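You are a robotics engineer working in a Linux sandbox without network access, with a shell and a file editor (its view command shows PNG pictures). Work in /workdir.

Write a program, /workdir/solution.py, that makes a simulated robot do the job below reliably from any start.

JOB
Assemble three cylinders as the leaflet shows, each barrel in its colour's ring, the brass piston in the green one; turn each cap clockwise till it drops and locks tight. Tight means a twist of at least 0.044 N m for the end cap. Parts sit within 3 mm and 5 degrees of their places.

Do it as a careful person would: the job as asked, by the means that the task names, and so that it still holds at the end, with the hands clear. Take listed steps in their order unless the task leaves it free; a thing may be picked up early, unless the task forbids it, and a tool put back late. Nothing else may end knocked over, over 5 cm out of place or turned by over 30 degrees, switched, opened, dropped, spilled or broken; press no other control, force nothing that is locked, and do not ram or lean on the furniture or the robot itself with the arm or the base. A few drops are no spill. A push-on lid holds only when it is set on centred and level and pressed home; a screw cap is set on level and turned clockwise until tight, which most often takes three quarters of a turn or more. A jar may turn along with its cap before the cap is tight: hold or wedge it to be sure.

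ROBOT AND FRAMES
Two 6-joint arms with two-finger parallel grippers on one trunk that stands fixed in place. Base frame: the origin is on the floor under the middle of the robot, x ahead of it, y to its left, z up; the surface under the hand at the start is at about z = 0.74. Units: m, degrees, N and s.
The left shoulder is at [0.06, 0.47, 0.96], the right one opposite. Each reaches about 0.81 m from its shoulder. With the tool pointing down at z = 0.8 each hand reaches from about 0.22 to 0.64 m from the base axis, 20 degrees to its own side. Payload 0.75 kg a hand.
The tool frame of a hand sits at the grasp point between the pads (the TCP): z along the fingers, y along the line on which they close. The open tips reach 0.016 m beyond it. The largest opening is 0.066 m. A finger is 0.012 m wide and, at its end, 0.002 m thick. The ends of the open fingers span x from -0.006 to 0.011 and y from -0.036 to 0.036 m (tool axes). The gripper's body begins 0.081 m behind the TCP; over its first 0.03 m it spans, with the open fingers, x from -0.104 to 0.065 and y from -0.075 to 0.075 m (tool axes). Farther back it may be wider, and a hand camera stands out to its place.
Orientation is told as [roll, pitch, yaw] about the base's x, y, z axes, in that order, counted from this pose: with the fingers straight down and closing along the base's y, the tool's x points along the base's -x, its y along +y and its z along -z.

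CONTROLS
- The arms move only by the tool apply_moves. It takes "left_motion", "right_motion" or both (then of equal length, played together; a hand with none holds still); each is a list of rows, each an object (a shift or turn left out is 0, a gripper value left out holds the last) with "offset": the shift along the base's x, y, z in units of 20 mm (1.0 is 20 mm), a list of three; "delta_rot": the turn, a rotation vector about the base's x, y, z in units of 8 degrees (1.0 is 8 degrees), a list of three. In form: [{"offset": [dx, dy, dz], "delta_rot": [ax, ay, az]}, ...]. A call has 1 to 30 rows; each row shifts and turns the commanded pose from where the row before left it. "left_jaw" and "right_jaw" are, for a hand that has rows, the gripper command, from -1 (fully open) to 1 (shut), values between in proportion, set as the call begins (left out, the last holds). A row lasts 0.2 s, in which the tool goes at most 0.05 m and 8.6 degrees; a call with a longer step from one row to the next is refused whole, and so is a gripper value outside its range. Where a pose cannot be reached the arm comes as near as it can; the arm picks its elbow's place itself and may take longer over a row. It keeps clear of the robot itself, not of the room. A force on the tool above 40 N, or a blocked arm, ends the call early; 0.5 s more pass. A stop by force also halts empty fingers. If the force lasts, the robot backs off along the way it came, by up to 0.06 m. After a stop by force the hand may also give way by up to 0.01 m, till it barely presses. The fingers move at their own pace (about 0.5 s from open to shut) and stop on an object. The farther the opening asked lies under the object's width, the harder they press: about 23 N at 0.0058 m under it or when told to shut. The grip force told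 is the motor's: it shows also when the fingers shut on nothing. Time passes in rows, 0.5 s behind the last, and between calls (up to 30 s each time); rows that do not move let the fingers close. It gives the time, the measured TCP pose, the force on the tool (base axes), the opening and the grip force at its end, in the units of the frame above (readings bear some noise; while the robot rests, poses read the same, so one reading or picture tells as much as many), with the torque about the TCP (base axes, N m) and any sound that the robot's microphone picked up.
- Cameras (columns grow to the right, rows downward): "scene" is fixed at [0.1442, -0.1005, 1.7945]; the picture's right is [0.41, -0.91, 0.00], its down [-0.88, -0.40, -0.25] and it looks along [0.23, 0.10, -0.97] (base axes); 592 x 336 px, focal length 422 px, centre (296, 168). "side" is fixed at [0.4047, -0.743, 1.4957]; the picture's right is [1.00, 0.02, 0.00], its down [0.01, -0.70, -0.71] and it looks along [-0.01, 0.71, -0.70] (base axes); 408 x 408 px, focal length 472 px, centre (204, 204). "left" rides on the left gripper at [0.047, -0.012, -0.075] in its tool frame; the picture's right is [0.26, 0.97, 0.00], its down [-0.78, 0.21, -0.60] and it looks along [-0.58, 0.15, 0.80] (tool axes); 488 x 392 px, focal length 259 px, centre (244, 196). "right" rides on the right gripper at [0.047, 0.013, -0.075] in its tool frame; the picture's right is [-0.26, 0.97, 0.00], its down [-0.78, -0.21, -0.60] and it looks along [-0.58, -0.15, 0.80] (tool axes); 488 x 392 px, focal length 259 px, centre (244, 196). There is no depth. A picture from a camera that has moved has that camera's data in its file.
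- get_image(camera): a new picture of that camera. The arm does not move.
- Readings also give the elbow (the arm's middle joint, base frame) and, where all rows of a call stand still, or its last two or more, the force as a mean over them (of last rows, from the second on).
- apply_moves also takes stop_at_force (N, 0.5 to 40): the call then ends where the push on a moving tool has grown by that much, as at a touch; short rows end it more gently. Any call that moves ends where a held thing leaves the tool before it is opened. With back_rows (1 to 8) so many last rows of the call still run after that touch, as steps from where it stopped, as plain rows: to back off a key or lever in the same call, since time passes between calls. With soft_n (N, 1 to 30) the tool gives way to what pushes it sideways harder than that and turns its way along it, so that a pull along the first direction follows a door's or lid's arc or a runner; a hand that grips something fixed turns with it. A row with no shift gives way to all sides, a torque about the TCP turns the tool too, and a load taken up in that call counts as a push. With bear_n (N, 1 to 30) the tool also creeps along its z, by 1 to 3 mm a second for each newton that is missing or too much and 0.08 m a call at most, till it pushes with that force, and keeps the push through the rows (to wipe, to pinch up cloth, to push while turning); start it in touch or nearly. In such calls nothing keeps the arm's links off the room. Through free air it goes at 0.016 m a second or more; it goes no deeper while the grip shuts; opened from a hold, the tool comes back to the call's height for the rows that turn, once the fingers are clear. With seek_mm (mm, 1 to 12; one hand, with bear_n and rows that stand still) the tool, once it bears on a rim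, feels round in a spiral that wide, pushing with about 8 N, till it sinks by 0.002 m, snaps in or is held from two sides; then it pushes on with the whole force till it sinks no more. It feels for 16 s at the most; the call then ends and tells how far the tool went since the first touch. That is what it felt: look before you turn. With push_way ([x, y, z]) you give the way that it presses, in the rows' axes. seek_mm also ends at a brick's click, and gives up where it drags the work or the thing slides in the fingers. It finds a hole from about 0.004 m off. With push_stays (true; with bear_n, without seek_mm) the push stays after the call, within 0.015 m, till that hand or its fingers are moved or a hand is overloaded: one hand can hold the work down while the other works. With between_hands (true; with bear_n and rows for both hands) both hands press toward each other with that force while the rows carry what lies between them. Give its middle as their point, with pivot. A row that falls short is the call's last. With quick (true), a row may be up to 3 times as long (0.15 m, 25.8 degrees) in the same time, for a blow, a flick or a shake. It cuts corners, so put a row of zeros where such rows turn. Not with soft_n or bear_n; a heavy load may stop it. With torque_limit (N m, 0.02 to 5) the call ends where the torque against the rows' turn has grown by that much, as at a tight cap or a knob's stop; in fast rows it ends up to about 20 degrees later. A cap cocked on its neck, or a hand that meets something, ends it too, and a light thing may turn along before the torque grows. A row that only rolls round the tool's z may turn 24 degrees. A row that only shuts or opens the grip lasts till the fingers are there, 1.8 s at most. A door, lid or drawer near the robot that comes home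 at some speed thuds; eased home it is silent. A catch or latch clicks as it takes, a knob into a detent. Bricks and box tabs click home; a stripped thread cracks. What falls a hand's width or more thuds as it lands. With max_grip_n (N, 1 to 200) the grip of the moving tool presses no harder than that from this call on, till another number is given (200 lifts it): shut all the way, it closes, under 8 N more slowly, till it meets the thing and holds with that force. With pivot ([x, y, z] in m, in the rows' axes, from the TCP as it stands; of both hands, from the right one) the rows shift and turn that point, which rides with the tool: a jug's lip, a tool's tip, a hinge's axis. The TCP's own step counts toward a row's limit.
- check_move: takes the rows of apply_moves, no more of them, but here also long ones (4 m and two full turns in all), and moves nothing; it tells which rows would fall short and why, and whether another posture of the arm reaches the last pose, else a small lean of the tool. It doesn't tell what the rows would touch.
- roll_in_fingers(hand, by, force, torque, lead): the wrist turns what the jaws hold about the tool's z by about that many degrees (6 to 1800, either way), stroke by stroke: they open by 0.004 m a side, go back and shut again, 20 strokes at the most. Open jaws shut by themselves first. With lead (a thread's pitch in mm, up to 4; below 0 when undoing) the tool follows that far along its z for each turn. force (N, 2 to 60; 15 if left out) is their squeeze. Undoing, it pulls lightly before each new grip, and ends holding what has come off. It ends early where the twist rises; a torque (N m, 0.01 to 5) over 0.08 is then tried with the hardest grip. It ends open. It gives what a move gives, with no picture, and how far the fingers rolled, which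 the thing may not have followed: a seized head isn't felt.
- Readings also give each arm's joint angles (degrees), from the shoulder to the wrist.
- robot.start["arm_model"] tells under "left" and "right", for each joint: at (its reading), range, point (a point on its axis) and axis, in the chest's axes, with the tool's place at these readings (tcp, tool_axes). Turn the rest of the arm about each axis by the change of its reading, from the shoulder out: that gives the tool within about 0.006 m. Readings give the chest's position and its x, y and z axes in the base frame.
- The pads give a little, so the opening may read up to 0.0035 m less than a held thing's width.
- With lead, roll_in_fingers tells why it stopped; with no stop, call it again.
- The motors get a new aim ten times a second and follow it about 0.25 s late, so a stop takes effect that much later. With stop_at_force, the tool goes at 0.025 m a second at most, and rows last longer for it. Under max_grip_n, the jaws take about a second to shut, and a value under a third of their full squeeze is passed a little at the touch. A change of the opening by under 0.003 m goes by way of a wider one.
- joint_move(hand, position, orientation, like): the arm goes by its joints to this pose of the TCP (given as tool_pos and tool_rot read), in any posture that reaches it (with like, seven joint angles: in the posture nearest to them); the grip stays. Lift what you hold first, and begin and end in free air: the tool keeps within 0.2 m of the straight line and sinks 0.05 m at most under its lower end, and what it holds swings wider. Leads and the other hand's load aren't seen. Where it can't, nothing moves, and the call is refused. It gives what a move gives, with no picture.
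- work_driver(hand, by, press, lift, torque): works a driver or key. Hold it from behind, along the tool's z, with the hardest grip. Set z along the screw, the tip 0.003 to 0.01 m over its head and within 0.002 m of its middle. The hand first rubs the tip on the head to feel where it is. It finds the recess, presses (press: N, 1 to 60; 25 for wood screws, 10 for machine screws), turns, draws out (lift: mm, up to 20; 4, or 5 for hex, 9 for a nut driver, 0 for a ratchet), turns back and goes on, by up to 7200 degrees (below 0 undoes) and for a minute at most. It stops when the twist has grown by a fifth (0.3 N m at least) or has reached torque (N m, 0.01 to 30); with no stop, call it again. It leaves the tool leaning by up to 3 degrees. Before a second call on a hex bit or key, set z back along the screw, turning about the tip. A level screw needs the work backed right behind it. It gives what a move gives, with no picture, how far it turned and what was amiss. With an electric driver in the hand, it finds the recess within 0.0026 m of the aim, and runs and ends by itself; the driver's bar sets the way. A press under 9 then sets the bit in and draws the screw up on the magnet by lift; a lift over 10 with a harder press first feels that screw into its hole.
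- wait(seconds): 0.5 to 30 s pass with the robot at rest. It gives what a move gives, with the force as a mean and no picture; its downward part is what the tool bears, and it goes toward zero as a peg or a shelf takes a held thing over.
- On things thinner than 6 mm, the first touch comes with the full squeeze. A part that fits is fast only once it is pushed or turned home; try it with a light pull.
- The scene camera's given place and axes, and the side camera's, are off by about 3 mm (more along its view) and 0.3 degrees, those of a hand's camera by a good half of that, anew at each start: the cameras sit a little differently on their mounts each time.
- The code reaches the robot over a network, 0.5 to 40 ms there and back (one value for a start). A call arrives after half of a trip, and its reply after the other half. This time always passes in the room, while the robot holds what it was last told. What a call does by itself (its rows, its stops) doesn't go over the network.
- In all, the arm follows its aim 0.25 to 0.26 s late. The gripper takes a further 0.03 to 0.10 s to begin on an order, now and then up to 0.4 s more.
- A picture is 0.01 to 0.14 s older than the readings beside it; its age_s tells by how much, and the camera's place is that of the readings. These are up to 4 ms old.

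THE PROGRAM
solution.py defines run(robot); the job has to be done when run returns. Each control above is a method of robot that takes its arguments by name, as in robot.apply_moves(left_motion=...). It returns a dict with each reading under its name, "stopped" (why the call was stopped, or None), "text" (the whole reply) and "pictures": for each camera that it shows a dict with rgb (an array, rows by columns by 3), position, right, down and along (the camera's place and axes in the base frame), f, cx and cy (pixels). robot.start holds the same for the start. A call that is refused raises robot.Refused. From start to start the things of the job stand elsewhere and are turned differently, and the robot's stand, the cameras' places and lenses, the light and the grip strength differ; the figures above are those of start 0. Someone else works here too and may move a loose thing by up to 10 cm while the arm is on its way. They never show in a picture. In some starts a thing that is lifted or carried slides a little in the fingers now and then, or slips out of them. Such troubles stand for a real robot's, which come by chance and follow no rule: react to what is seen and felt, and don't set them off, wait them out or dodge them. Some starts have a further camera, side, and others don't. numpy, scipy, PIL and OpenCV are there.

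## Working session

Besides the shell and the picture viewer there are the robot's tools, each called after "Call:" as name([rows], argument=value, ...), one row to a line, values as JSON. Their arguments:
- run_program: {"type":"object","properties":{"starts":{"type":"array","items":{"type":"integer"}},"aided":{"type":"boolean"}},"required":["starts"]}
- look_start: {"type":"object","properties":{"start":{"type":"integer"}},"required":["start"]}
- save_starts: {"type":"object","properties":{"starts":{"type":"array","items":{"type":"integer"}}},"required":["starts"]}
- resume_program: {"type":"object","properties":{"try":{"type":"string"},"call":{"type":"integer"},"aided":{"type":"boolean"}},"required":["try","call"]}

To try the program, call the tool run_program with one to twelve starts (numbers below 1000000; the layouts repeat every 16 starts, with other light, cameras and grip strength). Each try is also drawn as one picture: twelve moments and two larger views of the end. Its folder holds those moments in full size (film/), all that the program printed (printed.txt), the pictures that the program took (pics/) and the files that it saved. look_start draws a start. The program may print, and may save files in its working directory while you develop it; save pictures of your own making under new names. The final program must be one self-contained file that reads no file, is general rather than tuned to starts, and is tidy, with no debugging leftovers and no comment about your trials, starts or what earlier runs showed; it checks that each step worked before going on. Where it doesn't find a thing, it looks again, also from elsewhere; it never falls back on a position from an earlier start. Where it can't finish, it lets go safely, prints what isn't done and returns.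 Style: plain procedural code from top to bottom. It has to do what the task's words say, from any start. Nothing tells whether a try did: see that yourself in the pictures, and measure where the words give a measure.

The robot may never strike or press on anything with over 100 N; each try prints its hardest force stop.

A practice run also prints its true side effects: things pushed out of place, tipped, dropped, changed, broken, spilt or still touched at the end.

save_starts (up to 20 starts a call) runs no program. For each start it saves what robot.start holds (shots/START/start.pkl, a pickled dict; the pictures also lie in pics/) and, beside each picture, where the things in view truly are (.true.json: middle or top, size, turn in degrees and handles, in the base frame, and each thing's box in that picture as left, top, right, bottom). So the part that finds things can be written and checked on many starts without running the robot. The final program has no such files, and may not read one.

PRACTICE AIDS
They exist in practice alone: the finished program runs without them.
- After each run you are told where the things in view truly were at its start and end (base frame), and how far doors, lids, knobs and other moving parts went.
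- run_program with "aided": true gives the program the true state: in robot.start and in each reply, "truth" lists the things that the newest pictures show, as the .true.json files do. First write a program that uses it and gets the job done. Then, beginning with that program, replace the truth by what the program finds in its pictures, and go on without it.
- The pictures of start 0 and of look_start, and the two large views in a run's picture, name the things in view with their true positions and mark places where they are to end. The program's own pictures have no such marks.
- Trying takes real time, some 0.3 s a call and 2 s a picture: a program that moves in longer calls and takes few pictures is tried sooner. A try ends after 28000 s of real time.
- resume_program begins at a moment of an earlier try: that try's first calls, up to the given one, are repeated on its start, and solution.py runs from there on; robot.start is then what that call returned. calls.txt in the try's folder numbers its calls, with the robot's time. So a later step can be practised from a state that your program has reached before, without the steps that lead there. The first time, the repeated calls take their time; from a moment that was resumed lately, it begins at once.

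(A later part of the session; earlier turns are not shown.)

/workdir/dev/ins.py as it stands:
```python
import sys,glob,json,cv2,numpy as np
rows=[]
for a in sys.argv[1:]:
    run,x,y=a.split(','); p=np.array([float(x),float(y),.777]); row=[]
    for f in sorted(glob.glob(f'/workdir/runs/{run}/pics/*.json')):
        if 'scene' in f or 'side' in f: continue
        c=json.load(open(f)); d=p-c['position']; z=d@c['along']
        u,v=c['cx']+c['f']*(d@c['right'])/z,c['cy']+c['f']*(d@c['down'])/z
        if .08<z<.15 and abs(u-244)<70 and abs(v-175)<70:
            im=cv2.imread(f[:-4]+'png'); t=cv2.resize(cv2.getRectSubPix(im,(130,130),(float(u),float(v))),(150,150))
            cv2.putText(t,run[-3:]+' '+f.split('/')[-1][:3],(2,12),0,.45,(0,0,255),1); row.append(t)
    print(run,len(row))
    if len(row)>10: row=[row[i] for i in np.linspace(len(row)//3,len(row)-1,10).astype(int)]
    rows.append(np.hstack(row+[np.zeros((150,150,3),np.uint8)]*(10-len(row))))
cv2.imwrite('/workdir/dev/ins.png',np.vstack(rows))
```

Call:
run_program(starts=[700001,700102,700203,700304,700405,700506,700607,700708,700809,700910,701011,701112])

```text
start 700001: the program ran to its end; ended at 1135 s after 813 calls; force stops 0; side effects: none; picture: runs/070_start700001/film.png
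truly, at the start (base frame, m): wide-bore barrel middle [0.451, -0.089, 0.752], turned -165.0 degrees; large piston middle [0.382, -0.148, 0.751], turned 88.0 degrees; coil spring middle [0.585, 0.034, 0.748], turned -6.0 degrees; narrow-bore barrel middle [0.381, 0.039, 0.752], turned -120.0 degrees; small piston middle [0.734, -0.235, 0.751], turned 76.0 degrees; coil spring middle [0.5, -0.217, 0.75], turned -150.0 degrees; wide-bore barrel middle [0.42, 0.206, 0.752], turned 21.0 degrees; large piston middle [0.439, 0.032, 0.751], turned 10.0 degrees; coil spring middle [0.363, -0.276, 0.748], turned -123.0 degrees; end cap middle [0.433, -0.232, 0.764], turned -91.0 degrees; end cap middle [0.432, -0.29, 0.764], turned -56.0 degrees; end cap middle [0.431, -0.348, 0.764], turned -21.0 degrees; cap stand middle [0.432, -0.29, 0.752], turned -91.0 degrees; small parts tray middle [0.57, -0.325, 0.744], turned -90.0 degrees; red tape gun middle [0.509, 0.419, 0.769], turned 10.0 degrees; leaflet middle [0.75, 0.006, 0.873], turned -89.0 degrees
truly, at the end (base frame, m): wide-bore barrel middle [0.52, 0.0, 0.766], turned -168.0 degrees; large piston middle [0.52, -0.159, 0.767], turned -109.0 degrees; coil spring middle [0.52, -0.081, 0.769], turned -151.0 degrees; narrow-bore barrel middle [0.52, -0.08, 0.766], turned 89.0 degrees; wide-bore barrel middle [0.52, -0.16, 0.766], turned 95.0 degrees; large piston middle [0.52, 0.0, 0.767], turned -68.0 degrees; end cap middle [0.52, -0.16, 0.779], turned 99.0 degrees; end cap middle [0.52, 0.0, 0.779], turned 77.0 degrees; end cap middle [0.52, -0.08, 0.779], turned -31.0 degrees; red tape gun middle [0.509, 0.419, 0.769], turned 10.0 degrees; black lead middle [0.428, -0.575, 0.743]; cap stand middle [0.432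, -0.291, 0.752], turned -90.0 degrees; black plug middle [0.555, -0.551, 0.746], turned -90.0 degrees; small parts tray middle [0.57, -0.325, 0.744], turned -90.0 degrees; black plug middle [0.555, -0.599, 0.746], turned -90.0 degrees; brown carton back bottom flap middle [0.409, 0.685, 0.751], turned to 0.0 degrees (shut 90.0, open 0.0)
truly, parts that move: brown carton back bottom flap turns from 90 (shut) to 0 (open) degrees: 0 at the start, 0 to 0 on the way, 0 at the end; brown carton right bottom flap turns from 90 (shut) to 0 (open) degrees: -0 at the start, -0 to -0 on the way, -0 at the end; brown carton right wall turns from 90 (shut) to 0 (open) degrees: 2 at the start, 2 to 2 on the way, 2 at the end; brown carton back wall turns from 90 (shut) to 0 (open) degrees: 178 at the start, 178 to 178 on the way, 178 at the end; brown carton back top flap turns from 90 (shut) to 0 (open) degrees: 0 at the start, 0 to 0 on the way, 0 at the end

start 700102: the program ran to its end; ended at 1023 s after 753 calls; force stops 0; side effects: none; picture: runs/070_start700102/film.png
truly, at the start (base frame, m): wide-bore barrel middle [0.586, -0.059, 0.752], turned 178.0 degrees; large piston middle [0.525, -0.108, 0.751], turned 75.0 degrees; coil spring middle [0.41, 0.045, 0.748], turned 141.0 degrees; narrow-bore barrel middle [0.308, -0.073, 0.752], turned -87.0 degrees; small piston middle [0.387, -0.298, 0.751], turned 52.0 degrees; coil spring middle [0.418, -0.175, 0.748], turned 9.0 degrees; wide-bore barrel middle [0.351, 0.045, 0.752], turned -71.0 degrees; large piston middle [0.723, -0.351, 0.751], turned -25.0 degrees; coil spring middle [0.419, -0.212, 0.748], turned 40.0 degrees; end cap middle [0.324, -0.173, 0.764], turned -101.0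 degrees; end cap middle [0.313, -0.23, 0.764], turned -66.0 degrees; end cap middle [0.302, -0.287, 0.764], turned -31.0 degrees; cap stand middle [0.313, -0.23, 0.752], turned -101.0 degrees; small parts tray middle [0.52, -0.325, 0.744], turned -90.0 degrees; red tape gun middle [0.459, 0.419, 0.769], turned 10.0 degrees
truly, at the end (base frame, m): wide-bore barrel middle [0.47, 0.0, 0.766], turned 164.0 degrees; large piston middle [0.47, -0.001, 0.767], turned 48.0 degrees; coil spring middle [0.47, -0.08, 0.769], turned 2.0 degrees; narrow-bore barrel middle [0.47, -0.08, 0.766], turned 42.0 degrees; small piston middle [0.47, -0.08, 0.767], turned -120.0 degrees; coil spring middle [0.469, -0.16, 0.769], turned -118.0 degrees; wide-bore barrel middle [0.47, -0.16, 0.766], turned 80.0 degrees; large piston middle [0.47, -0.16, 0.767], turned 173.0 degrees; end cap middle [0.47, 0.0, 0.779], turned -78.0 degrees; end cap middle [0.47, -0.16, 0.779], turned -161.0 degrees; end cap middle [0.47, -0.08, 0.779], turned 41.0 degrees; red tape gun middle [0.459, 0.419, 0.769], turned 10.0 degrees; black lead middle [0.378, -0.575, 0.743]; black plug middle [0.505, -0.551, 0.746], turned -90.0 degrees; small parts tray middle [0.52, -0.325, 0.744], turned -90.0 degrees; black plug middle [0.505, -0.599, 0.746], turned -90.0 degrees
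truly, parts that move: brown carton right bottom flap turns from 90 (shut) to 0 (open) degrees: -0 at the start, -0 to -0 on the way, -0 at the end; brown carton right wall turns from 90 (shut) to 0 (open) degrees: 2 at the start, 2 to 2 on the way, 2 at the end; brown carton back bottom flap turns from 90 (shut) to 0 (open) degrees: 0 at the start, 0 to 0 on the way, 0 at the end; brown carton back wall turns from 90 (shut) to 0 (open) degrees: 178 at the start, 178 to 178 on the way, 178 at the end

start 700203: the program ran to its end; ended at 1084 s after 814 calls; force stops 0; side effects: none; picture: runs/070_start700203/film.png
truly, at the start (base frame, m): wide-bore barrel middle [0.601, 0.026, 0.752], turned -43.0 degrees; large piston middle [0.364, 0.081, 0.751], turned -100.0 degrees; coil spring middle [0.479, -0.068, 0.748], turned -14.0 degrees; narrow-bore barrel middle [0.433, 0.115, 0.752], turned 66.0 degrees; small piston middle [0.68, -0.235, 0.751], turned 164.0 degrees; coil spring middle [0.584, 0.095, 0.748], turned -136.0 degrees; wide-bore barrel middle [0.598, 0.235, 0.752], turned -15.0 degrees; large piston middle [0.408, -0.043, 0.751], turned -13.0 degrees; coil spring middle [0.597, -0.042, 0.748], turned -123.0 degrees; end cap middle [0.426, -0.104, 0.764], turned -91.0 degrees; end cap middle [0.424, -0.162, 0.764], turned -56.0 degrees; end cap middle [0.423, -0.22, 0.764], turned -21.0 degrees; cap stand middle [0.424, -0.162, 0.752], turned -91.0 degrees; small parts tray middle [0.57, -0.175, 0.744], turned -90.0 degrees; black lead middle [0.428, -0.425, 0.743]; black plug middle [0.555, -0.401, 0.746], turned -90.0 degrees
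truly, at the end (base frame, m): wide-bore barrel middle [0.52, 0.15, 0.766], turned -105.0 degrees; large piston middle [0.521, 0.15, 0.767], turned 162.0 degrees; narrow-bore barrel middle [0.52, 0.07, 0.766], turned 31.0 degrees; small piston middle [0.52, 0.07, 0.767], turned 87.0 degrees; coil spring middle [0.522, 0.15, 0.769], turned 89.0 degrees; wide-bore barrel middle [0.52, -0.01, 0.766], turned -91.0 degrees; large piston middle [0.52, -0.011, 0.767], turned -48.0 degrees; end cap middle [0.52, 0.15, 0.779], turned 127.0 degrees; end cap middle [0.52, -0.01, 0.779], turned -89.0 degrees; end cap middle [0.52, 0.07, 0.779], turned -82.0 degrees; black lead middle [0.428, -0.425, 0.743]; blue lead middle [0.428, -0.575, 0.743]; black plug middle [0.555, -0.449, 0.746], turned -90.0 degrees; black plug middle [0.555, -0.401, 0.746], turned -90.0 degrees; red tape gun middle [0.509, 0.569, 0.769], turned 10.0 degrees; blue plug middle [0.555, -0.551, 0.746], turned -90.0 degrees

start 700304: the program ran to its end; ended at 1047 s after 708 calls; force stops 0; side effects: none; picture: runs/070_start700304/film.png
truly, at the start (base frame, m): wide-bore barrel middle [0.414, 0.263, 0.752], turned 66.0 degrees; large piston middle [0.331, -0.089, 0.751], turned -131.0 degrees; coil spring middle [0.522, -0.215, 0.748], turned 28.0 degrees; narrow-bore barrel middle [0.373, 0.155, 0.752], turned 6.0 degrees; small piston middle [0.389, -0.115, 0.751], turned -68.0 degrees; coil spring middle [0.65, -0.359, 0.748], turned 99.0 degrees; wide-bore barrel middle [0.388, 0.06, 0.752], turned 67.0 degrees; large piston middle [0.544, -0.128, 0.751], turned 85.0 degrees; coil spring middle [0.563, -0.186, 0.748], turned -47.0 degrees; end cap middle [0.398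, -0.223, 0.764], turned -102.0 degrees; end cap middle [0.386, -0.28, 0.764], turned -67.0 degrees; end cap middle [0.374, -0.337, 0.764], turned -32.0 degrees; cap stand middle [0.386, -0.28, 0.752], turned -102.0 degrees; small parts tray middle [0.52, -0.325, 0.744], turned -90.0 degrees; red tape gun middle [0.459, 0.419, 0.769], turned 10.0 degrees; leaflet middle [0.735, -0.088, 0.873], turned -92.0 degrees
truly, at the end (base frame, m): wide-bore barrel middle [0.47, 0.0, 0.766], turned 129.0 degrees; large piston middle [0.47, 0.0, 0.767], turned 31.0 degrees; coil spring middle [0.469, -0.08, 0.769], turned -97.0 degrees; narrow-bore barrel middle [0.47, -0.08, 0.766], turned -10.0 degrees; small piston middle [0.469, -0.08, 0.767], turned 102.0 degrees; coil spring middle [0.469, -0.16, 0.769], turned -12.0 degrees; wide-bore barrel middle [0.469, -0.16, 0.766], turned -96.0 degrees; large piston middle [0.47, -0.16, 0.767], turned -45.0 degrees; coil spring middle [0.469, 0.001, 0.769], turned -78.0 degrees; end cap middle [0.47, -0.08, 0.779], turned 114.0 degrees; end cap middle [0.47, 0.0, 0.779], turned 5.0 degrees; end cap middle [0.469, -0.16, 0.779], turned 141.0 degrees; red tape gun middle [0.459, 0.419, 0.769], turned 10.0 degrees; black lead middle [0.378, -0.575, 0.743]; cap stand middle [0.385, -0.281, 0.752], turned -102.0 degrees; black plug middle [0.505, -0.551, 0.746], turned -90.0 degrees
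truly, parts that move: brown carton right bottom flap turns from 90 (shut) to 0 (open) degrees: -0 at the start, -0 to -0 on the way, -0 at the end; brown carton right wall turns from 90 (shut) to 0 (open) degrees: 2 at the start, 2 to 2 on the way, 2 at the end; brown carton back bottom flap turns from 90 (shut) to 0 (open) degrees: 0 at the start, 0 to 0 on the way, 0 at the end; brown carton back wall turns from 90 (shut) to 0 (open) degrees: 178 at the start, 178 to 178 on the way, 178 at the end; brown carton right top flap turns from 90 (shut) to 0 (open) degrees: -0 at the start, -0 to -0 on the way, -0 at the end

start 700405: the program ran to its end; ended at 969 s after 716 calls; force stops 0; side effects: none; picture: runs/070_start700405/film.png
truly, at the start (base frame, m): wide-bore barrel middle [0.343, 0.224, 0.752], turned -179.0 degrees; large piston middle [0.312, 0.042, 0.751], turned -76.0 degrees; coil spring middle [0.258, 0.035, 0.748], turned -170.0 degrees; narrow-bore barrel middle [0.268, -0.063, 0.752], turned 143.0 degrees; small piston middle [0.349, -0.025, 0.751], turned 125.0 degrees; coil spring middle [0.247, -0.256, 0.748], turned 125.0 degrees; wide-bore barrel middle [0.288, 0.156, 0.752], turned 125.0 degrees; large piston middle [0.467, 0.199, 0.751], turned -134.0 degrees; coil spring middle [0.296, -0.28, 0.748], turned -106.0 degrees; end cap middle [0.377, -0.173, 0.764], turned -101.0 degrees; end cap middle [0.366, -0.23, 0.764], turned -66.0 degrees; end cap middle [0.355, -0.287, 0.764], turned -31.0 degrees; cap stand middle [0.366, -0.23, 0.752], turned -101.0 degrees; small parts tray middle [0.47, -0.225, 0.744], turned -90.0 degrees; leaflet middle [0.703, 0.005, 0.873], turned -94.0 degrees; red tape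 gun middle [0.409, 0.519, 0.769], turned 10.0 degrees
truly, at the end (base frame, m): wide-bore barrel middle [0.42, 0.1, 0.766], turned 97.0 degrees; large piston middle [0.42, -0.06, 0.767], turned 144.0 degrees; coil spring middle [0.419, 0.1, 0.769], turned 95.0 degrees; narrow-bore barrel middle [0.42, 0.02, 0.766], turned -129.0 degrees; small piston middle [0.421, 0.021, 0.767], turned 5.0 degrees; coil spring middle [0.42, 0.021, 0.769], turned -107.0 degrees; wide-bore barrel middle [0.42, -0.061, 0.766], turned 137.0 degrees; large piston middle [0.421, 0.1, 0.767], turned 77.0 degrees; coil spring middle [0.422, -0.061, 0.769], turned 55.0 degrees; end cap middle [0.42, 0.1, 0.779], turned -142.0 degrees; end cap middle [0.42, -0.061, 0.779], turned 135.0 degrees; end cap middle [0.42, 0.02, 0.779], turned -9.0 degrees; red tape gun middle [0.409, 0.519, 0.769], turned 10.0 degrees; black lead middle [0.328, -0.475, 0.743]; black plug middle [0.455, -0.451, 0.746], turned -90.0 degrees; black plug middle [0.455, -0.499, 0.746], turned -90.0 degrees
truly, parts that move: brown carton right wall turns from 90 (shut) to 0 (open) degrees: 2 at the start, 2 to 2 on the way, 2 at the end; brown carton back wall turns from 90 (shut) to 0 (open) degrees: 178 at the start, 178 to 178 on the way, 178 at the end

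start 700506: the program ran to its end; ended at 1125 s after 864 calls; force stops 0; side effects: none; picture: runs/070_start700506/film.png
truly, at the start (base frame, m): wide-bore barrel middle [0.537, 0.061, 0.752], turned 130.0 degrees; large piston middle [0.415, -0.14, 0.751], turned 113.0 degrees; coil spring middle [0.589, -0.24, 0.748], turned 28.0 degrees; narrow-bore barrel middle [0.372, 0.158, 0.752], turned -29.0 degrees; small piston middle [0.327, -0.111, 0.751], turned -144.0 degrees; coil spring middle [0.691, -0.235, 0.748], turned 41.0 degrees; wide-bore barrel middle [0.316, -0.06, 0.752], turned -8.0 degrees; large piston middle [0.517, -0.162, 0.751], turned -164.0 degrees; coil spring middle [0.545, -0.082, 0.748], turned 59.0 degrees; end cap middle [0.364, -0.197, 0.764], turned -110.0 degrees; end cap middle [0.344, -0.251, 0.764], turned -75.0 degrees; end cap middle [0.324, -0.306, 0.764], turned -40.0 degrees; cap stand middle [0.344, -0.251, 0.752], turned -110.0 degrees; small parts tray middle [0.52, -0.275, 0.744], turned -90.0 degrees
truly, at the end (base frame, m): wide-bore barrel middle [0.47, 0.05, 0.766], turned 2.0 degrees; large piston middle [0.47, 0.05, 0.767], turned 5.0 degrees; coil spring middle [0.47, -0.03, 0.769], turned -83.0 degrees; narrow-bore barrel middle [0.47, -0.03, 0.766], turned 52.0 degrees; small piston middle [0.47, -0.03, 0.767], turned -11.0 degrees; coil spring middle [0.471, -0.107, 0.769], turned -55.0 degrees; wide-bore barrel middle [0.47, -0.11, 0.766], turned 126.0 degrees; large piston middle [0.47, -0.109, 0.767], turned 61.0 degrees; end cap middle [0.47, -0.03, 0.779], turned -84.0 degrees; end cap middle [0.47, 0.05, 0.779], turned 0.0 degrees; end cap middle [0.47, -0.11, 0.779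], turned 128.0 degrees; red tape gun middle [0.459, 0.469, 0.769], turned 10.0 degrees; black lead middle [0.378, -0.525, 0.743]; black plug middle [0.505, -0.501, 0.746], turned -90.0 degrees; black plug middle [0.505, -0.549, 0.746], turned -90.0 degrees; cap stand middle [0.343, -0.252, 0.752], turned -110.0 degrees
truly, parts that move: brown carton right bottom flap turns from 90 (shut) to 0 (open) degrees: -0 at the start, -0 to -0 on the way, -0 at the end; brown carton back bottom flap turns from 90 (shut) to 0 (open) degrees: 0 at the start, 0 to 0 on the way, 0 at the end

start 700607: the program ran to its end; ended at 954 s after 708 calls; force stops 0; side effects: none; picture: runs/070_start700607/film.png
truly, at the start (base frame, m): wide-bore barrel middle [0.57, 0.069, 0.752], turned -6.0 degrees; large piston middle [0.38, -0.104, 0.751], turned 11.0 degrees; coil spring middle [0.571, -0.153, 0.748], turned -126.0 degrees; narrow-bore barrel middle [0.41, -0.166, 0.752], turned -135.0 degrees; small piston middle [0.612, -0.396, 0.751], turned -16.0 degrees; coil spring middle [0.352, -0.037, 0.748], turned 47.0 degrees; wide-bore barrel middle [0.416, 0.126, 0.752], turned 161.0 degrees; large piston middle [0.394, 0.027, 0.751], turned -177.0 degrees; coil spring middle [0.286, -0.142, 0.748], turned 44.0 degrees; end cap middle [0.403, -0.28, 0.764], turned -88.0 degrees; end cap middle [0.405, -0.338, 0.764], turned -53.0 degrees; end cap middle [0.407, -0.396, 0.764], turned -18.0 degrees; cap stand middle [0.405, -0.338, 0.752], turned -88.0 degrees; small parts tray middle [0.52, -0.325, 0.744], turned -90.0 degrees; red tape gun middle [0.459, 0.419, 0.769], turned 10.0 degrees; black lead middle [0.378, -0.575, 0.743]
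truly, at the end (base frame, m): wide-bore barrel middle [0.47, 0.0, 0.766], turned -136.0 degrees; large piston middle [0.47, 0.001, 0.767], turned 143.0 degrees; coil spring middle [0.47, -0.079, 0.769], turned 112.0 degrees; narrow-bore barrel middle [0.47, -0.079, 0.766], turned 20.0 degrees; small piston middle [0.47, -0.08, 0.767], turned -113.0 degrees; coil spring middle [0.47, -0.159, 0.769], turned -87.0 degrees; wide-bore barrel middle [0.47, -0.16, 0.766], turned 88.0 degrees; large piston middle [0.47, -0.159, 0.767], turned 25.0 degrees; coil spring middle [0.471, -0.001, 0.769], turned 156.0 degrees; end cap middle [0.47, 0.0, 0.779], turned -18.0 degrees; end cap middle [0.47, -0.16, 0.779], turned -153.0 degrees; end cap middle [0.47, -0.079, 0.779], turned 22.0 degrees; red tape gun middle [0.459, 0.419, 0.769], turned 10.0 degrees; cap stand middle [0.404, -0.338, 0.752], turned -88.0 degrees; black lead middle [0.378, -0.575, 0.743]; black plug middle [0.505, -0.551, 0.746], turned -90.0 degrees
truly, parts that move: brown carton right bottom flap turns from 90 (shut) to 0 (open) degrees: -0 at the start, -0 to -0 on the way, -0 at the end; brown carton right wall turns from 90 (shut) to 0 (open) degrees: 2 at the start, 2 to 2 on the way, 2 at the end; brown carton back bottom flap turns from 90 (shut) to 0 (open) degrees: 0 at the start, 0 to 0 on the way, 0 at the end; brown carton back wall turns from 90 (shut) to 0 (open) degrees: 178 at the start, 178 to 178 on the way, 178 at the end

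start 700708: the program ran to its end; ended at 1012 s after 749 calls; force stops 0; side effects: none; picture: runs/070_start700708/film.png
truly, at the start (base frame, m): wide-bore barrel middle [0.533, -0.058, 0.752], turned 108.0 degrees; large piston middle [0.415, 0.05, 0.751], turned 60.0 degrees; coil spring middle [0.514, -0.135, 0.748], turned -40.0 degrees; narrow-bore barrel middle [0.38, 0.294, 0.752], turned -123.0 degrees; small piston middle [0.336, -0.002, 0.751], turned 100.0 degrees; coil spring middle [0.594, -0.172, 0.75], turned 30.0 degrees; wide-bore barrel middle [0.387, 0.206, 0.752], turned -31.0 degrees; large piston middle [0.419, -0.099, 0.751], turned 39.0 degrees; coil spring middle [0.293, -0.125, 0.748], turned -6.0 degrees; end cap middle [0.389, -0.167, 0.764], turned -76.0 degrees; end cap middle [0.403, -0.223, 0.764], turned -41.0 degrees; end cap middle [0.417, -0.279, 0.764], turned -6.0 degrees; red tape gun middle [0.459, 0.519, 0.769], turned 10.0 degrees; cap stand middle [0.403, -0.223, 0.752], turned -76.0 degrees; small parts tray middle [0.528, -0.239, 0.744], turned -95.0 degrees; leaflet middle [0.748, 0.045, 0.873], turned -93.0 degrees
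truly, at the end (base frame, m): wide-bore barrel middle [0.471, 0.1, 0.766], turned 15.0 degrees; large piston middle [0.471, 0.1, 0.767], turned -67.0 degrees; coil spring middle [0.47, 0.02, 0.769], turned -174.0 degrees; narrow-bore barrel middle [0.47, 0.02, 0.766], turned -123.0 degrees; small piston middle [0.47, 0.019, 0.767], turned -3.0 degrees; coil spring middle [0.471, -0.058, 0.769], turned -90.0 degrees; wide-bore barrel middle [0.47, -0.06, 0.766], turned -47.0 degrees; large piston middle [0.47, -0.059, 0.767], turned -90.0 degrees; end cap middle [0.471, 0.1, 0.779], turned 13.0 degrees; end cap middle [0.47, -0.06, 0.779], turned -52.0 degrees; end cap middle [0.47, 0.02, 0.779], turned -4.0 degrees; black lead middle [0.378, -0.475, 0.743]; red tape gun middle [0.459, 0.519, 0.769], turned 10.0 degrees; black plug middle [0.505, -0.451, 0.746], turned -90.0 degrees; black plug middle [0.505, -0.499, 0.746], turned -90.0 degrees; blue lead middle [0.379, -0.625, 0.743]
truly, parts that move: brown carton right wall turns from 90 (shut) to 0 (open) degrees: 2 at the start, 2 to 2 on the way, 2 at the end

start 700809: the program ran to its end; ended at 1013 s after 781 calls; force stops 0; side effects: none; picture: runs/070_start700809/film.png
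truly, at the start (base frame, m): wide-bore barrel middle [0.598, 0.338, 0.752], turned -121.0 degrees; large piston middle [0.293, -0.039, 0.751], turned -56.0 degrees; coil spring middle [0.392, -0.13, 0.748], turned 160.0 degrees; narrow-bore barrel middle [0.36, -0.017, 0.752], turned -39.0 degrees; small piston middle [0.566, -0.073, 0.751], turned -62.0 degrees; coil spring middle [0.54, -0.029, 0.748], turned -175.0 degrees; wide-bore barrel middle [0.381, 0.094, 0.752], turned -7.0 degrees; large piston middle [0.449, -0.17, 0.754], turned -148.0 degrees; coil spring middle [0.59, -0.147, 0.748], turned 107.0 degrees; end cap middle [0.364, -0.19, 0.764], turned -114.0 degrees; end cap middle [0.341, -0.243, 0.764], turned -79.0 degrees; end cap middle [0.318, -0.297, 0.764], turned -44.0 degrees; cap stand middle [0.341, -0.243, 0.752], turned -114.0 degrees; small parts tray middle [0.52, -0.275, 0.744], turned -90.0 degrees; red tape gun middle [0.459, 0.469, 0.769], turned 10.0 degrees; leaflet middle [0.731, -0.134, 0.873], turned -95.0 degrees
truly, at the end (base frame, m): wide-bore barrel middle [0.471, 0.05, 0.766], turned 76.0 degrees; large piston middle [0.471, 0.05, 0.767], turned 174.0 degrees; coil spring middle [0.471, 0.049, 0.769], turned 156.0 degrees; narrow-bore barrel middle [0.47, -0.03, 0.766], turned -176.0 degrees; small piston middle [0.471, -0.029, 0.767], turned -176.0 degrees; wide-bore barrel middle [0.47, -0.111, 0.766], turned -168.0 degrees; large piston middle [0.469, -0.111, 0.767], turned 72.0 degrees; coil spring middle [0.469, -0.113, 0.769], turned -26.0 degrees; end cap middle [0.47, -0.03, 0.779], turned -63.0 degrees; end cap middle [0.471, 0.05, 0.779], turned -168.0 degrees; end cap middle [0.47, -0.111, 0.779],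 turned 75.0 degrees; red tape gun middle [0.459, 0.469, 0.769], turned 10.0 degrees; black lead middle [0.378, -0.525, 0.743]; black plug middle [0.505, -0.501, 0.746], turned -90.0 degrees; black plug middle [0.505, -0.549, 0.746], turned -90.0 degrees; cap stand middle [0.34, -0.244, 0.752], turned -113.0 degrees
truly, parts that move: brown carton right wall turns from 90 (shut) to 0 (open) degrees: 2 at the start, 2 to 2 on the way, 2 at the end; brown carton right bottom flap turns from 90 (shut) to 0 (open) degrees: -0 at the start, -0 to -0 on the way, -0 at the end; brown carton back bottom flap turns from 90 (shut) to 0 (open) degrees: 0 at the start, 0 to 0 on the way, 0 at the end; brown carton back wall turns from 90 (shut) to 0 (open) degrees: 178 at the start, 178 to 178 on the way, 178 at the end

start 700910: the program ran to its end; ended at 975 s after 700 calls; force stops 0; side effects: none; picture: runs/070_start700910/film.png
truly, at the start (base frame, m): wide-bore barrel middle [0.477, 0.202, 0.752], turned 64.0 degrees; large piston middle [0.28, 0.051, 0.751], turned 146.0 degrees; coil spring middle [0.303, -0.291, 0.748], turned 162.0 degrees; narrow-bore barrel middle [0.491, 0.126, 0.752], turned -34.0 degrees; small piston middle [0.604, -0.254, 0.751], turned -156.0 degrees; coil spring middle [0.284, -0.002, 0.748], turned -43.0 degrees; wide-bore barrel middle [0.345, 0.023, 0.752], turned 33.0 degrees; large piston middle [0.471, -0.067, 0.751], turned 82.0 degrees; coil spring middle [0.581, -0.315, 0.748], turned -4.0 degrees; end cap middle [0.362, -0.127, 0.764], turned -121.0 degrees; end cap middle [0.332, -0.177, 0.764], turned -86.0 degrees; end cap middle [0.303, -0.227, 0.764], turned -51.0 degrees; cap stand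 middle [0.332, -0.177, 0.752], turned -121.0 degrees; red tape gun middle [0.409, 0.519, 0.769], turned 10.0 degrees; small parts tray middle [0.47, -0.225, 0.744], turned -90.0 degrees; leaflet middle [0.667, -0.011, 0.873], turned -94.0 degrees
truly, at the end (base frame, m): wide-bore barrel middle [0.42, 0.1, 0.766], turned -109.0 degrees; large piston middle [0.42, 0.101, 0.767], turned 4.0 degrees; coil spring middle [0.419, 0.02, 0.769], turned 157.0 degrees; narrow-bore barrel middle [0.42, 0.02, 0.766], turned -174.0 degrees; small piston middle [0.42, 0.02, 0.767], turned 121.0 degrees; wide-bore barrel middle [0.42, -0.06, 0.766], turned -116.0 degrees; large piston middle [0.421, -0.06, 0.767], turned -42.0 degrees; coil spring middle [0.419, -0.058, 0.769], turned -97.0 degrees; end cap middle [0.42, 0.1, 0.779], turned 118.0 degrees; end cap middle [0.42, 0.02, 0.779], turned -51.0 degrees; end cap middle [0.42, -0.06, 0.779], turned 126.0 degrees; red tape gun middle [0.409, 0.519, 0.769], turned 10.0 degrees; black lead middle [0.328, -0.475, 0.743]; black plug middle [0.455, -0.451, 0.746], turned -90.0 degrees; black plug middle [0.455, -0.499, 0.746], turned -90.0 degrees; blue plug middle [0.455, -0.601, 0.746], turned -90.0 degrees
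truly, parts that move: brown carton right wall turns from 90 (shut) to 0 (open) degrees: 2 at the start, 2 to 2 on the way, 2 at the end

start 701011: the program ran to its end; ended at 1000 s after 781 calls; force stops 0; side effects: none; picture: runs/070_start701011/film.png
truly, at the start (base frame, m): wide-bore barrel middle [0.271, 0.23, 0.752], turned -122.0 degrees; large piston middle [0.285, -0.163, 0.751], turned 89.0 degrees; coil spring middle [0.301, -0.027, 0.748], turned -106.0 degrees; narrow-bore barrel middle [0.358, 0.161, 0.752], turned -130.0 degrees; small piston middle [0.653, -0.324, 0.751], turned -165.0 degrees; coil spring middle [0.469, -0.134, 0.748], turned 21.0 degrees; wide-bore barrel middle [0.512, -0.033, 0.752], turned 161.0 degrees; large piston middle [0.234, -0.198, 0.751], turned 130.0 degrees; coil spring middle [0.504, -0.228, 0.748], turned 5.0 degrees; end cap middle [0.315, -0.223, 0.764], turned -76.0 degrees; end cap middle [0.329, -0.279, 0.764], turned -41.0 degrees; end cap middle [0.342, -0.335, 0.764], turned -6.0 degrees; cap stand middle [0.329, -0.279, 0.752], turned -76.0 degrees; small parts tray middle [0.47, -0.325, 0.744], turned -90.0 degrees; leaflet middle [0.706, -0.033, 0.873], turned -92.0 degrees; red tape gun middle [0.409, 0.419, 0.769], turned 10.0 degrees
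truly, at the end (base frame, m): wide-bore barrel middle [0.42, 0.0, 0.766], turned -15.0 degrees; large piston middle [0.421, -0.001, 0.767], turned 19.0 degrees; coil spring middle [0.42, -0.08, 0.769], turned 133.0 degrees; narrow-bore barrel middle [0.42, -0.079, 0.766], turned -71.0 degrees; small piston middle [0.421, -0.079, 0.767], turned 77.0 degrees; coil spring middle [0.422, -0.158, 0.769], turned -99.0 degrees; wide-bore barrel middle [0.42, -0.159, 0.766], turned -5.0 degrees; large piston middle [0.421, -0.159, 0.767], turned 14.0 degrees; end cap middle [0.42, -0.159, 0.779], turned 118.0 degrees; end cap middle [0.42, -0.079, 0.779], turned 165.0 degrees; end cap middle [0.42, 0.0, 0.779], turned -10.0 degrees; red tape gun middle [0.409, 0.419, 0.769], turned 10.0 degrees; black plug middle [0.455, -0.551, 0.746], turned -90.0 degrees; black lead middle [0.328, -0.575, 0.743]; small parts tray middle [0.47, -0.325, 0.744], turned -90.0 degrees; cap stand middle [0.328, -0.279, 0.752], turned -76.0 degrees
truly, parts that move: brown carton right wall turns from 90 (shut) to 0 (open) degrees: 2 at the start, 2 to 2 on the way, 2 at the end; brown carton right bottom flap turns from 90 (shut) to 0 (open) degrees: -0 at the start, -0 to -0 on the way, -0 at the end; brown carton back wall turns from 90 (shut) to 0 (open) degrees: 178 at the start, 178 to 178 on the way, 178 at the end; brown carton back bottom flap turns from 90 (shut) to 0 (open) degrees: 0 at the start, 0 to 0 on the way, 0 at the end

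start 701112: the program ran to its end; ended at 907 s after 681 calls; force stops 0; side effects: none; picture: runs/070_start701112/film.png
truly, at the start (base frame, m): wide-bore barrel middle [0.428, 0.194, 0.752], turned -62.0 degrees; large piston middle [0.569, -0.061, 0.751], turned -128.0 degrees; coil spring middle [0.371, -0.024, 0.748], turned -176.0 degrees; narrow-bore barrel middle [0.382, 0.034, 0.752], turned 59.0 degrees; small piston middle [0.589, -0.159, 0.751], turned 53.0 degrees; coil spring middle [0.501, -0.172, 0.748], turned -50.0 degrees; wide-bore barrel middle [0.409, -0.087, 0.752], turned 164.0 degrees; large piston middle [0.54, -0.162, 0.751], turned 165.0 degrees; coil spring middle [0.438, -0.326, 0.748], turned -55.0 degrees; end cap middle [0.311, -0.188, 0.764], turned -69.0 degrees; end cap middle [0.332, -0.242, 0.764], turned -34.0 degrees; end cap middle [0.352, -0.297, 0.764], turned 1.0 degrees; cap stand middle [0.332, -0.242, 0.752], turned -69.0 degrees; small parts tray middle [0.52, -0.275, 0.744], turned -90.0 degrees
truly, at the end (base frame, m): wide-bore barrel middle [0.47, 0.05, 0.766], turned -87.0 degrees; large piston middle [0.47, 0.05, 0.767], turned 106.0 degrees; narrow-bore barrel middle [0.471, -0.03, 0.766], turned -67.0 degrees; small piston middle [0.471, -0.03, 0.767], turned -65.0 degrees; coil spring middle [0.469, -0.111, 0.769], turned -173.0 degrees; wide-bore barrel middle [0.47, -0.11, 0.766], turned 3.0 degrees; large piston middle [0.47, -0.11, 0.767], turned 39.0 degrees; coil spring middle [0.471, -0.03, 0.769], turned -36.0 degrees; end cap middle [0.47, -0.11, 0.779], turned 136.0 degrees; end cap middle [0.471, -0.03, 0.779], turned -68.0 degrees; end cap middle [0.47, 0.05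, 0.779], turned -88.0 degrees; red tape gun middle [0.459, 0.469, 0.769], turned 10.0 degrees; black lead middle [0.378, -0.525, 0.743]; black plug middle [0.505, -0.501, 0.746], turned -90.0 degrees; black plug middle [0.505, -0.549, 0.746], turned -90.0 degrees; cap stand middle [0.331, -0.243, 0.752], turned -69.0 degrees
truly, parts that move: brown carton right bottom flap turns from 90 (shut) to 0 (open) degrees: -0 at the start, -0 to -0 on the way, -0 at the end; brown carton right wall turns from 90 (shut) to 0 (open) degrees: 2 at the start, 2 to 2 on the way, 2 at the end; brown carton back bottom flap turns from 90 (shut) to 0 (open) degrees: 0 at the start, 0 to 0 on the way, 0 at the end
```

```bash
cd /workdir && md5sum solution.py && python3 dev/lint.py; python3 dev/ins.py 070_start700001,0.52,0 070_start700001,0.52,-0.08 070_start700001,0.52,-0.16 070_start700102,0.47,0 070_start700203,0.52,0.07 070_start700203,0.52,-0.01 070_start700506,0.47,0.05 070_start700708,0.47,0.1 070_start700809,0.47,-0.03 070_start700910,0.42,0.1 070_start701011,0.42,0 070_start701112,0.47,0.05; grep joint_move runs/070_*/calls.txt | cut -c1-140
```

```text
3c6608785da7b69ace528f2f39d7cc89  solution.py
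['yellow barrel', 'green barrel', 'max_grip_n', '_jaw', 'position', 'no ', 'gripped', 'fallen', ' does not go in', 'perched', '_grip_width', 'offset', 'delta_rot', 'down', 'along', ' has slipped', 'Stopped:', 'Not done: the ', ' ring', 'rgb', '_tool_pos', '_motion', 'cx', 'cy', '_tool_rot']
070_start700001 13
070_start700001 13
070_start700001 16
070_start700102 14
070_start700203 12
070_start700203 18
070_start700506 16
070_start700708 17
070_start700809 14
070_start700910 16
070_start701011 17
070_start701112 12
runs/070_start700001/calls.txt:1 0.7 s joint_move
runs/070_start700001/calls.txt:3 5.4 s joint_move
runs/070_start700102/calls.txt:1 0.7 s joint_move
runs/070_start700102/calls.txt:3 5.2 s joint_move
runs/070_start700203/calls.txt:1 0.7 s joint_move
runs/070_start700203/calls.txt:3 4.4 s joint_move
runs/070_start700304/calls.txt:1 0.8 s joint_move
runs/070_start700304/calls.txt:3 5.0 s joint_move
runs/070_start700405/calls.txt:1 0.7 s joint_move
runs/070_start700405/calls.txt:3 4.8 s joint_move
runs/070_start700506/calls.txt:1 0.8 s joint_move
runs/070_start700506/calls.txt:3 5.2 s joint_move
runs/070_start700607/calls.txt:1 0.8 s joint_move
runs/070_start700607/calls.txt:3 5.2 s joint_move
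runs/070_start700708/calls.txt:1 0.8 s joint_move
runs/070_start700708/calls.txt:3 4.2 s joint_move
runs/070_start700809/calls.txt:1 0.7 s joint_move
runs/070_start700809/calls.txt:3 4.6 s joint_move
runs/070_start700910/calls.txt:1 0.8 s joint_move
runs/070_start700910/calls.txt:3 4.2 s joint_move
runs/070_start701011/calls.txt:1 0.8 s joint_move
runs/070_start701011/calls.txt:3 4.8 s joint_move
runs/070_start701112/calls.txt:1 0.7 s joint_move
runs/070_start701112/calls.txt:3 5.6 s joint_move
```

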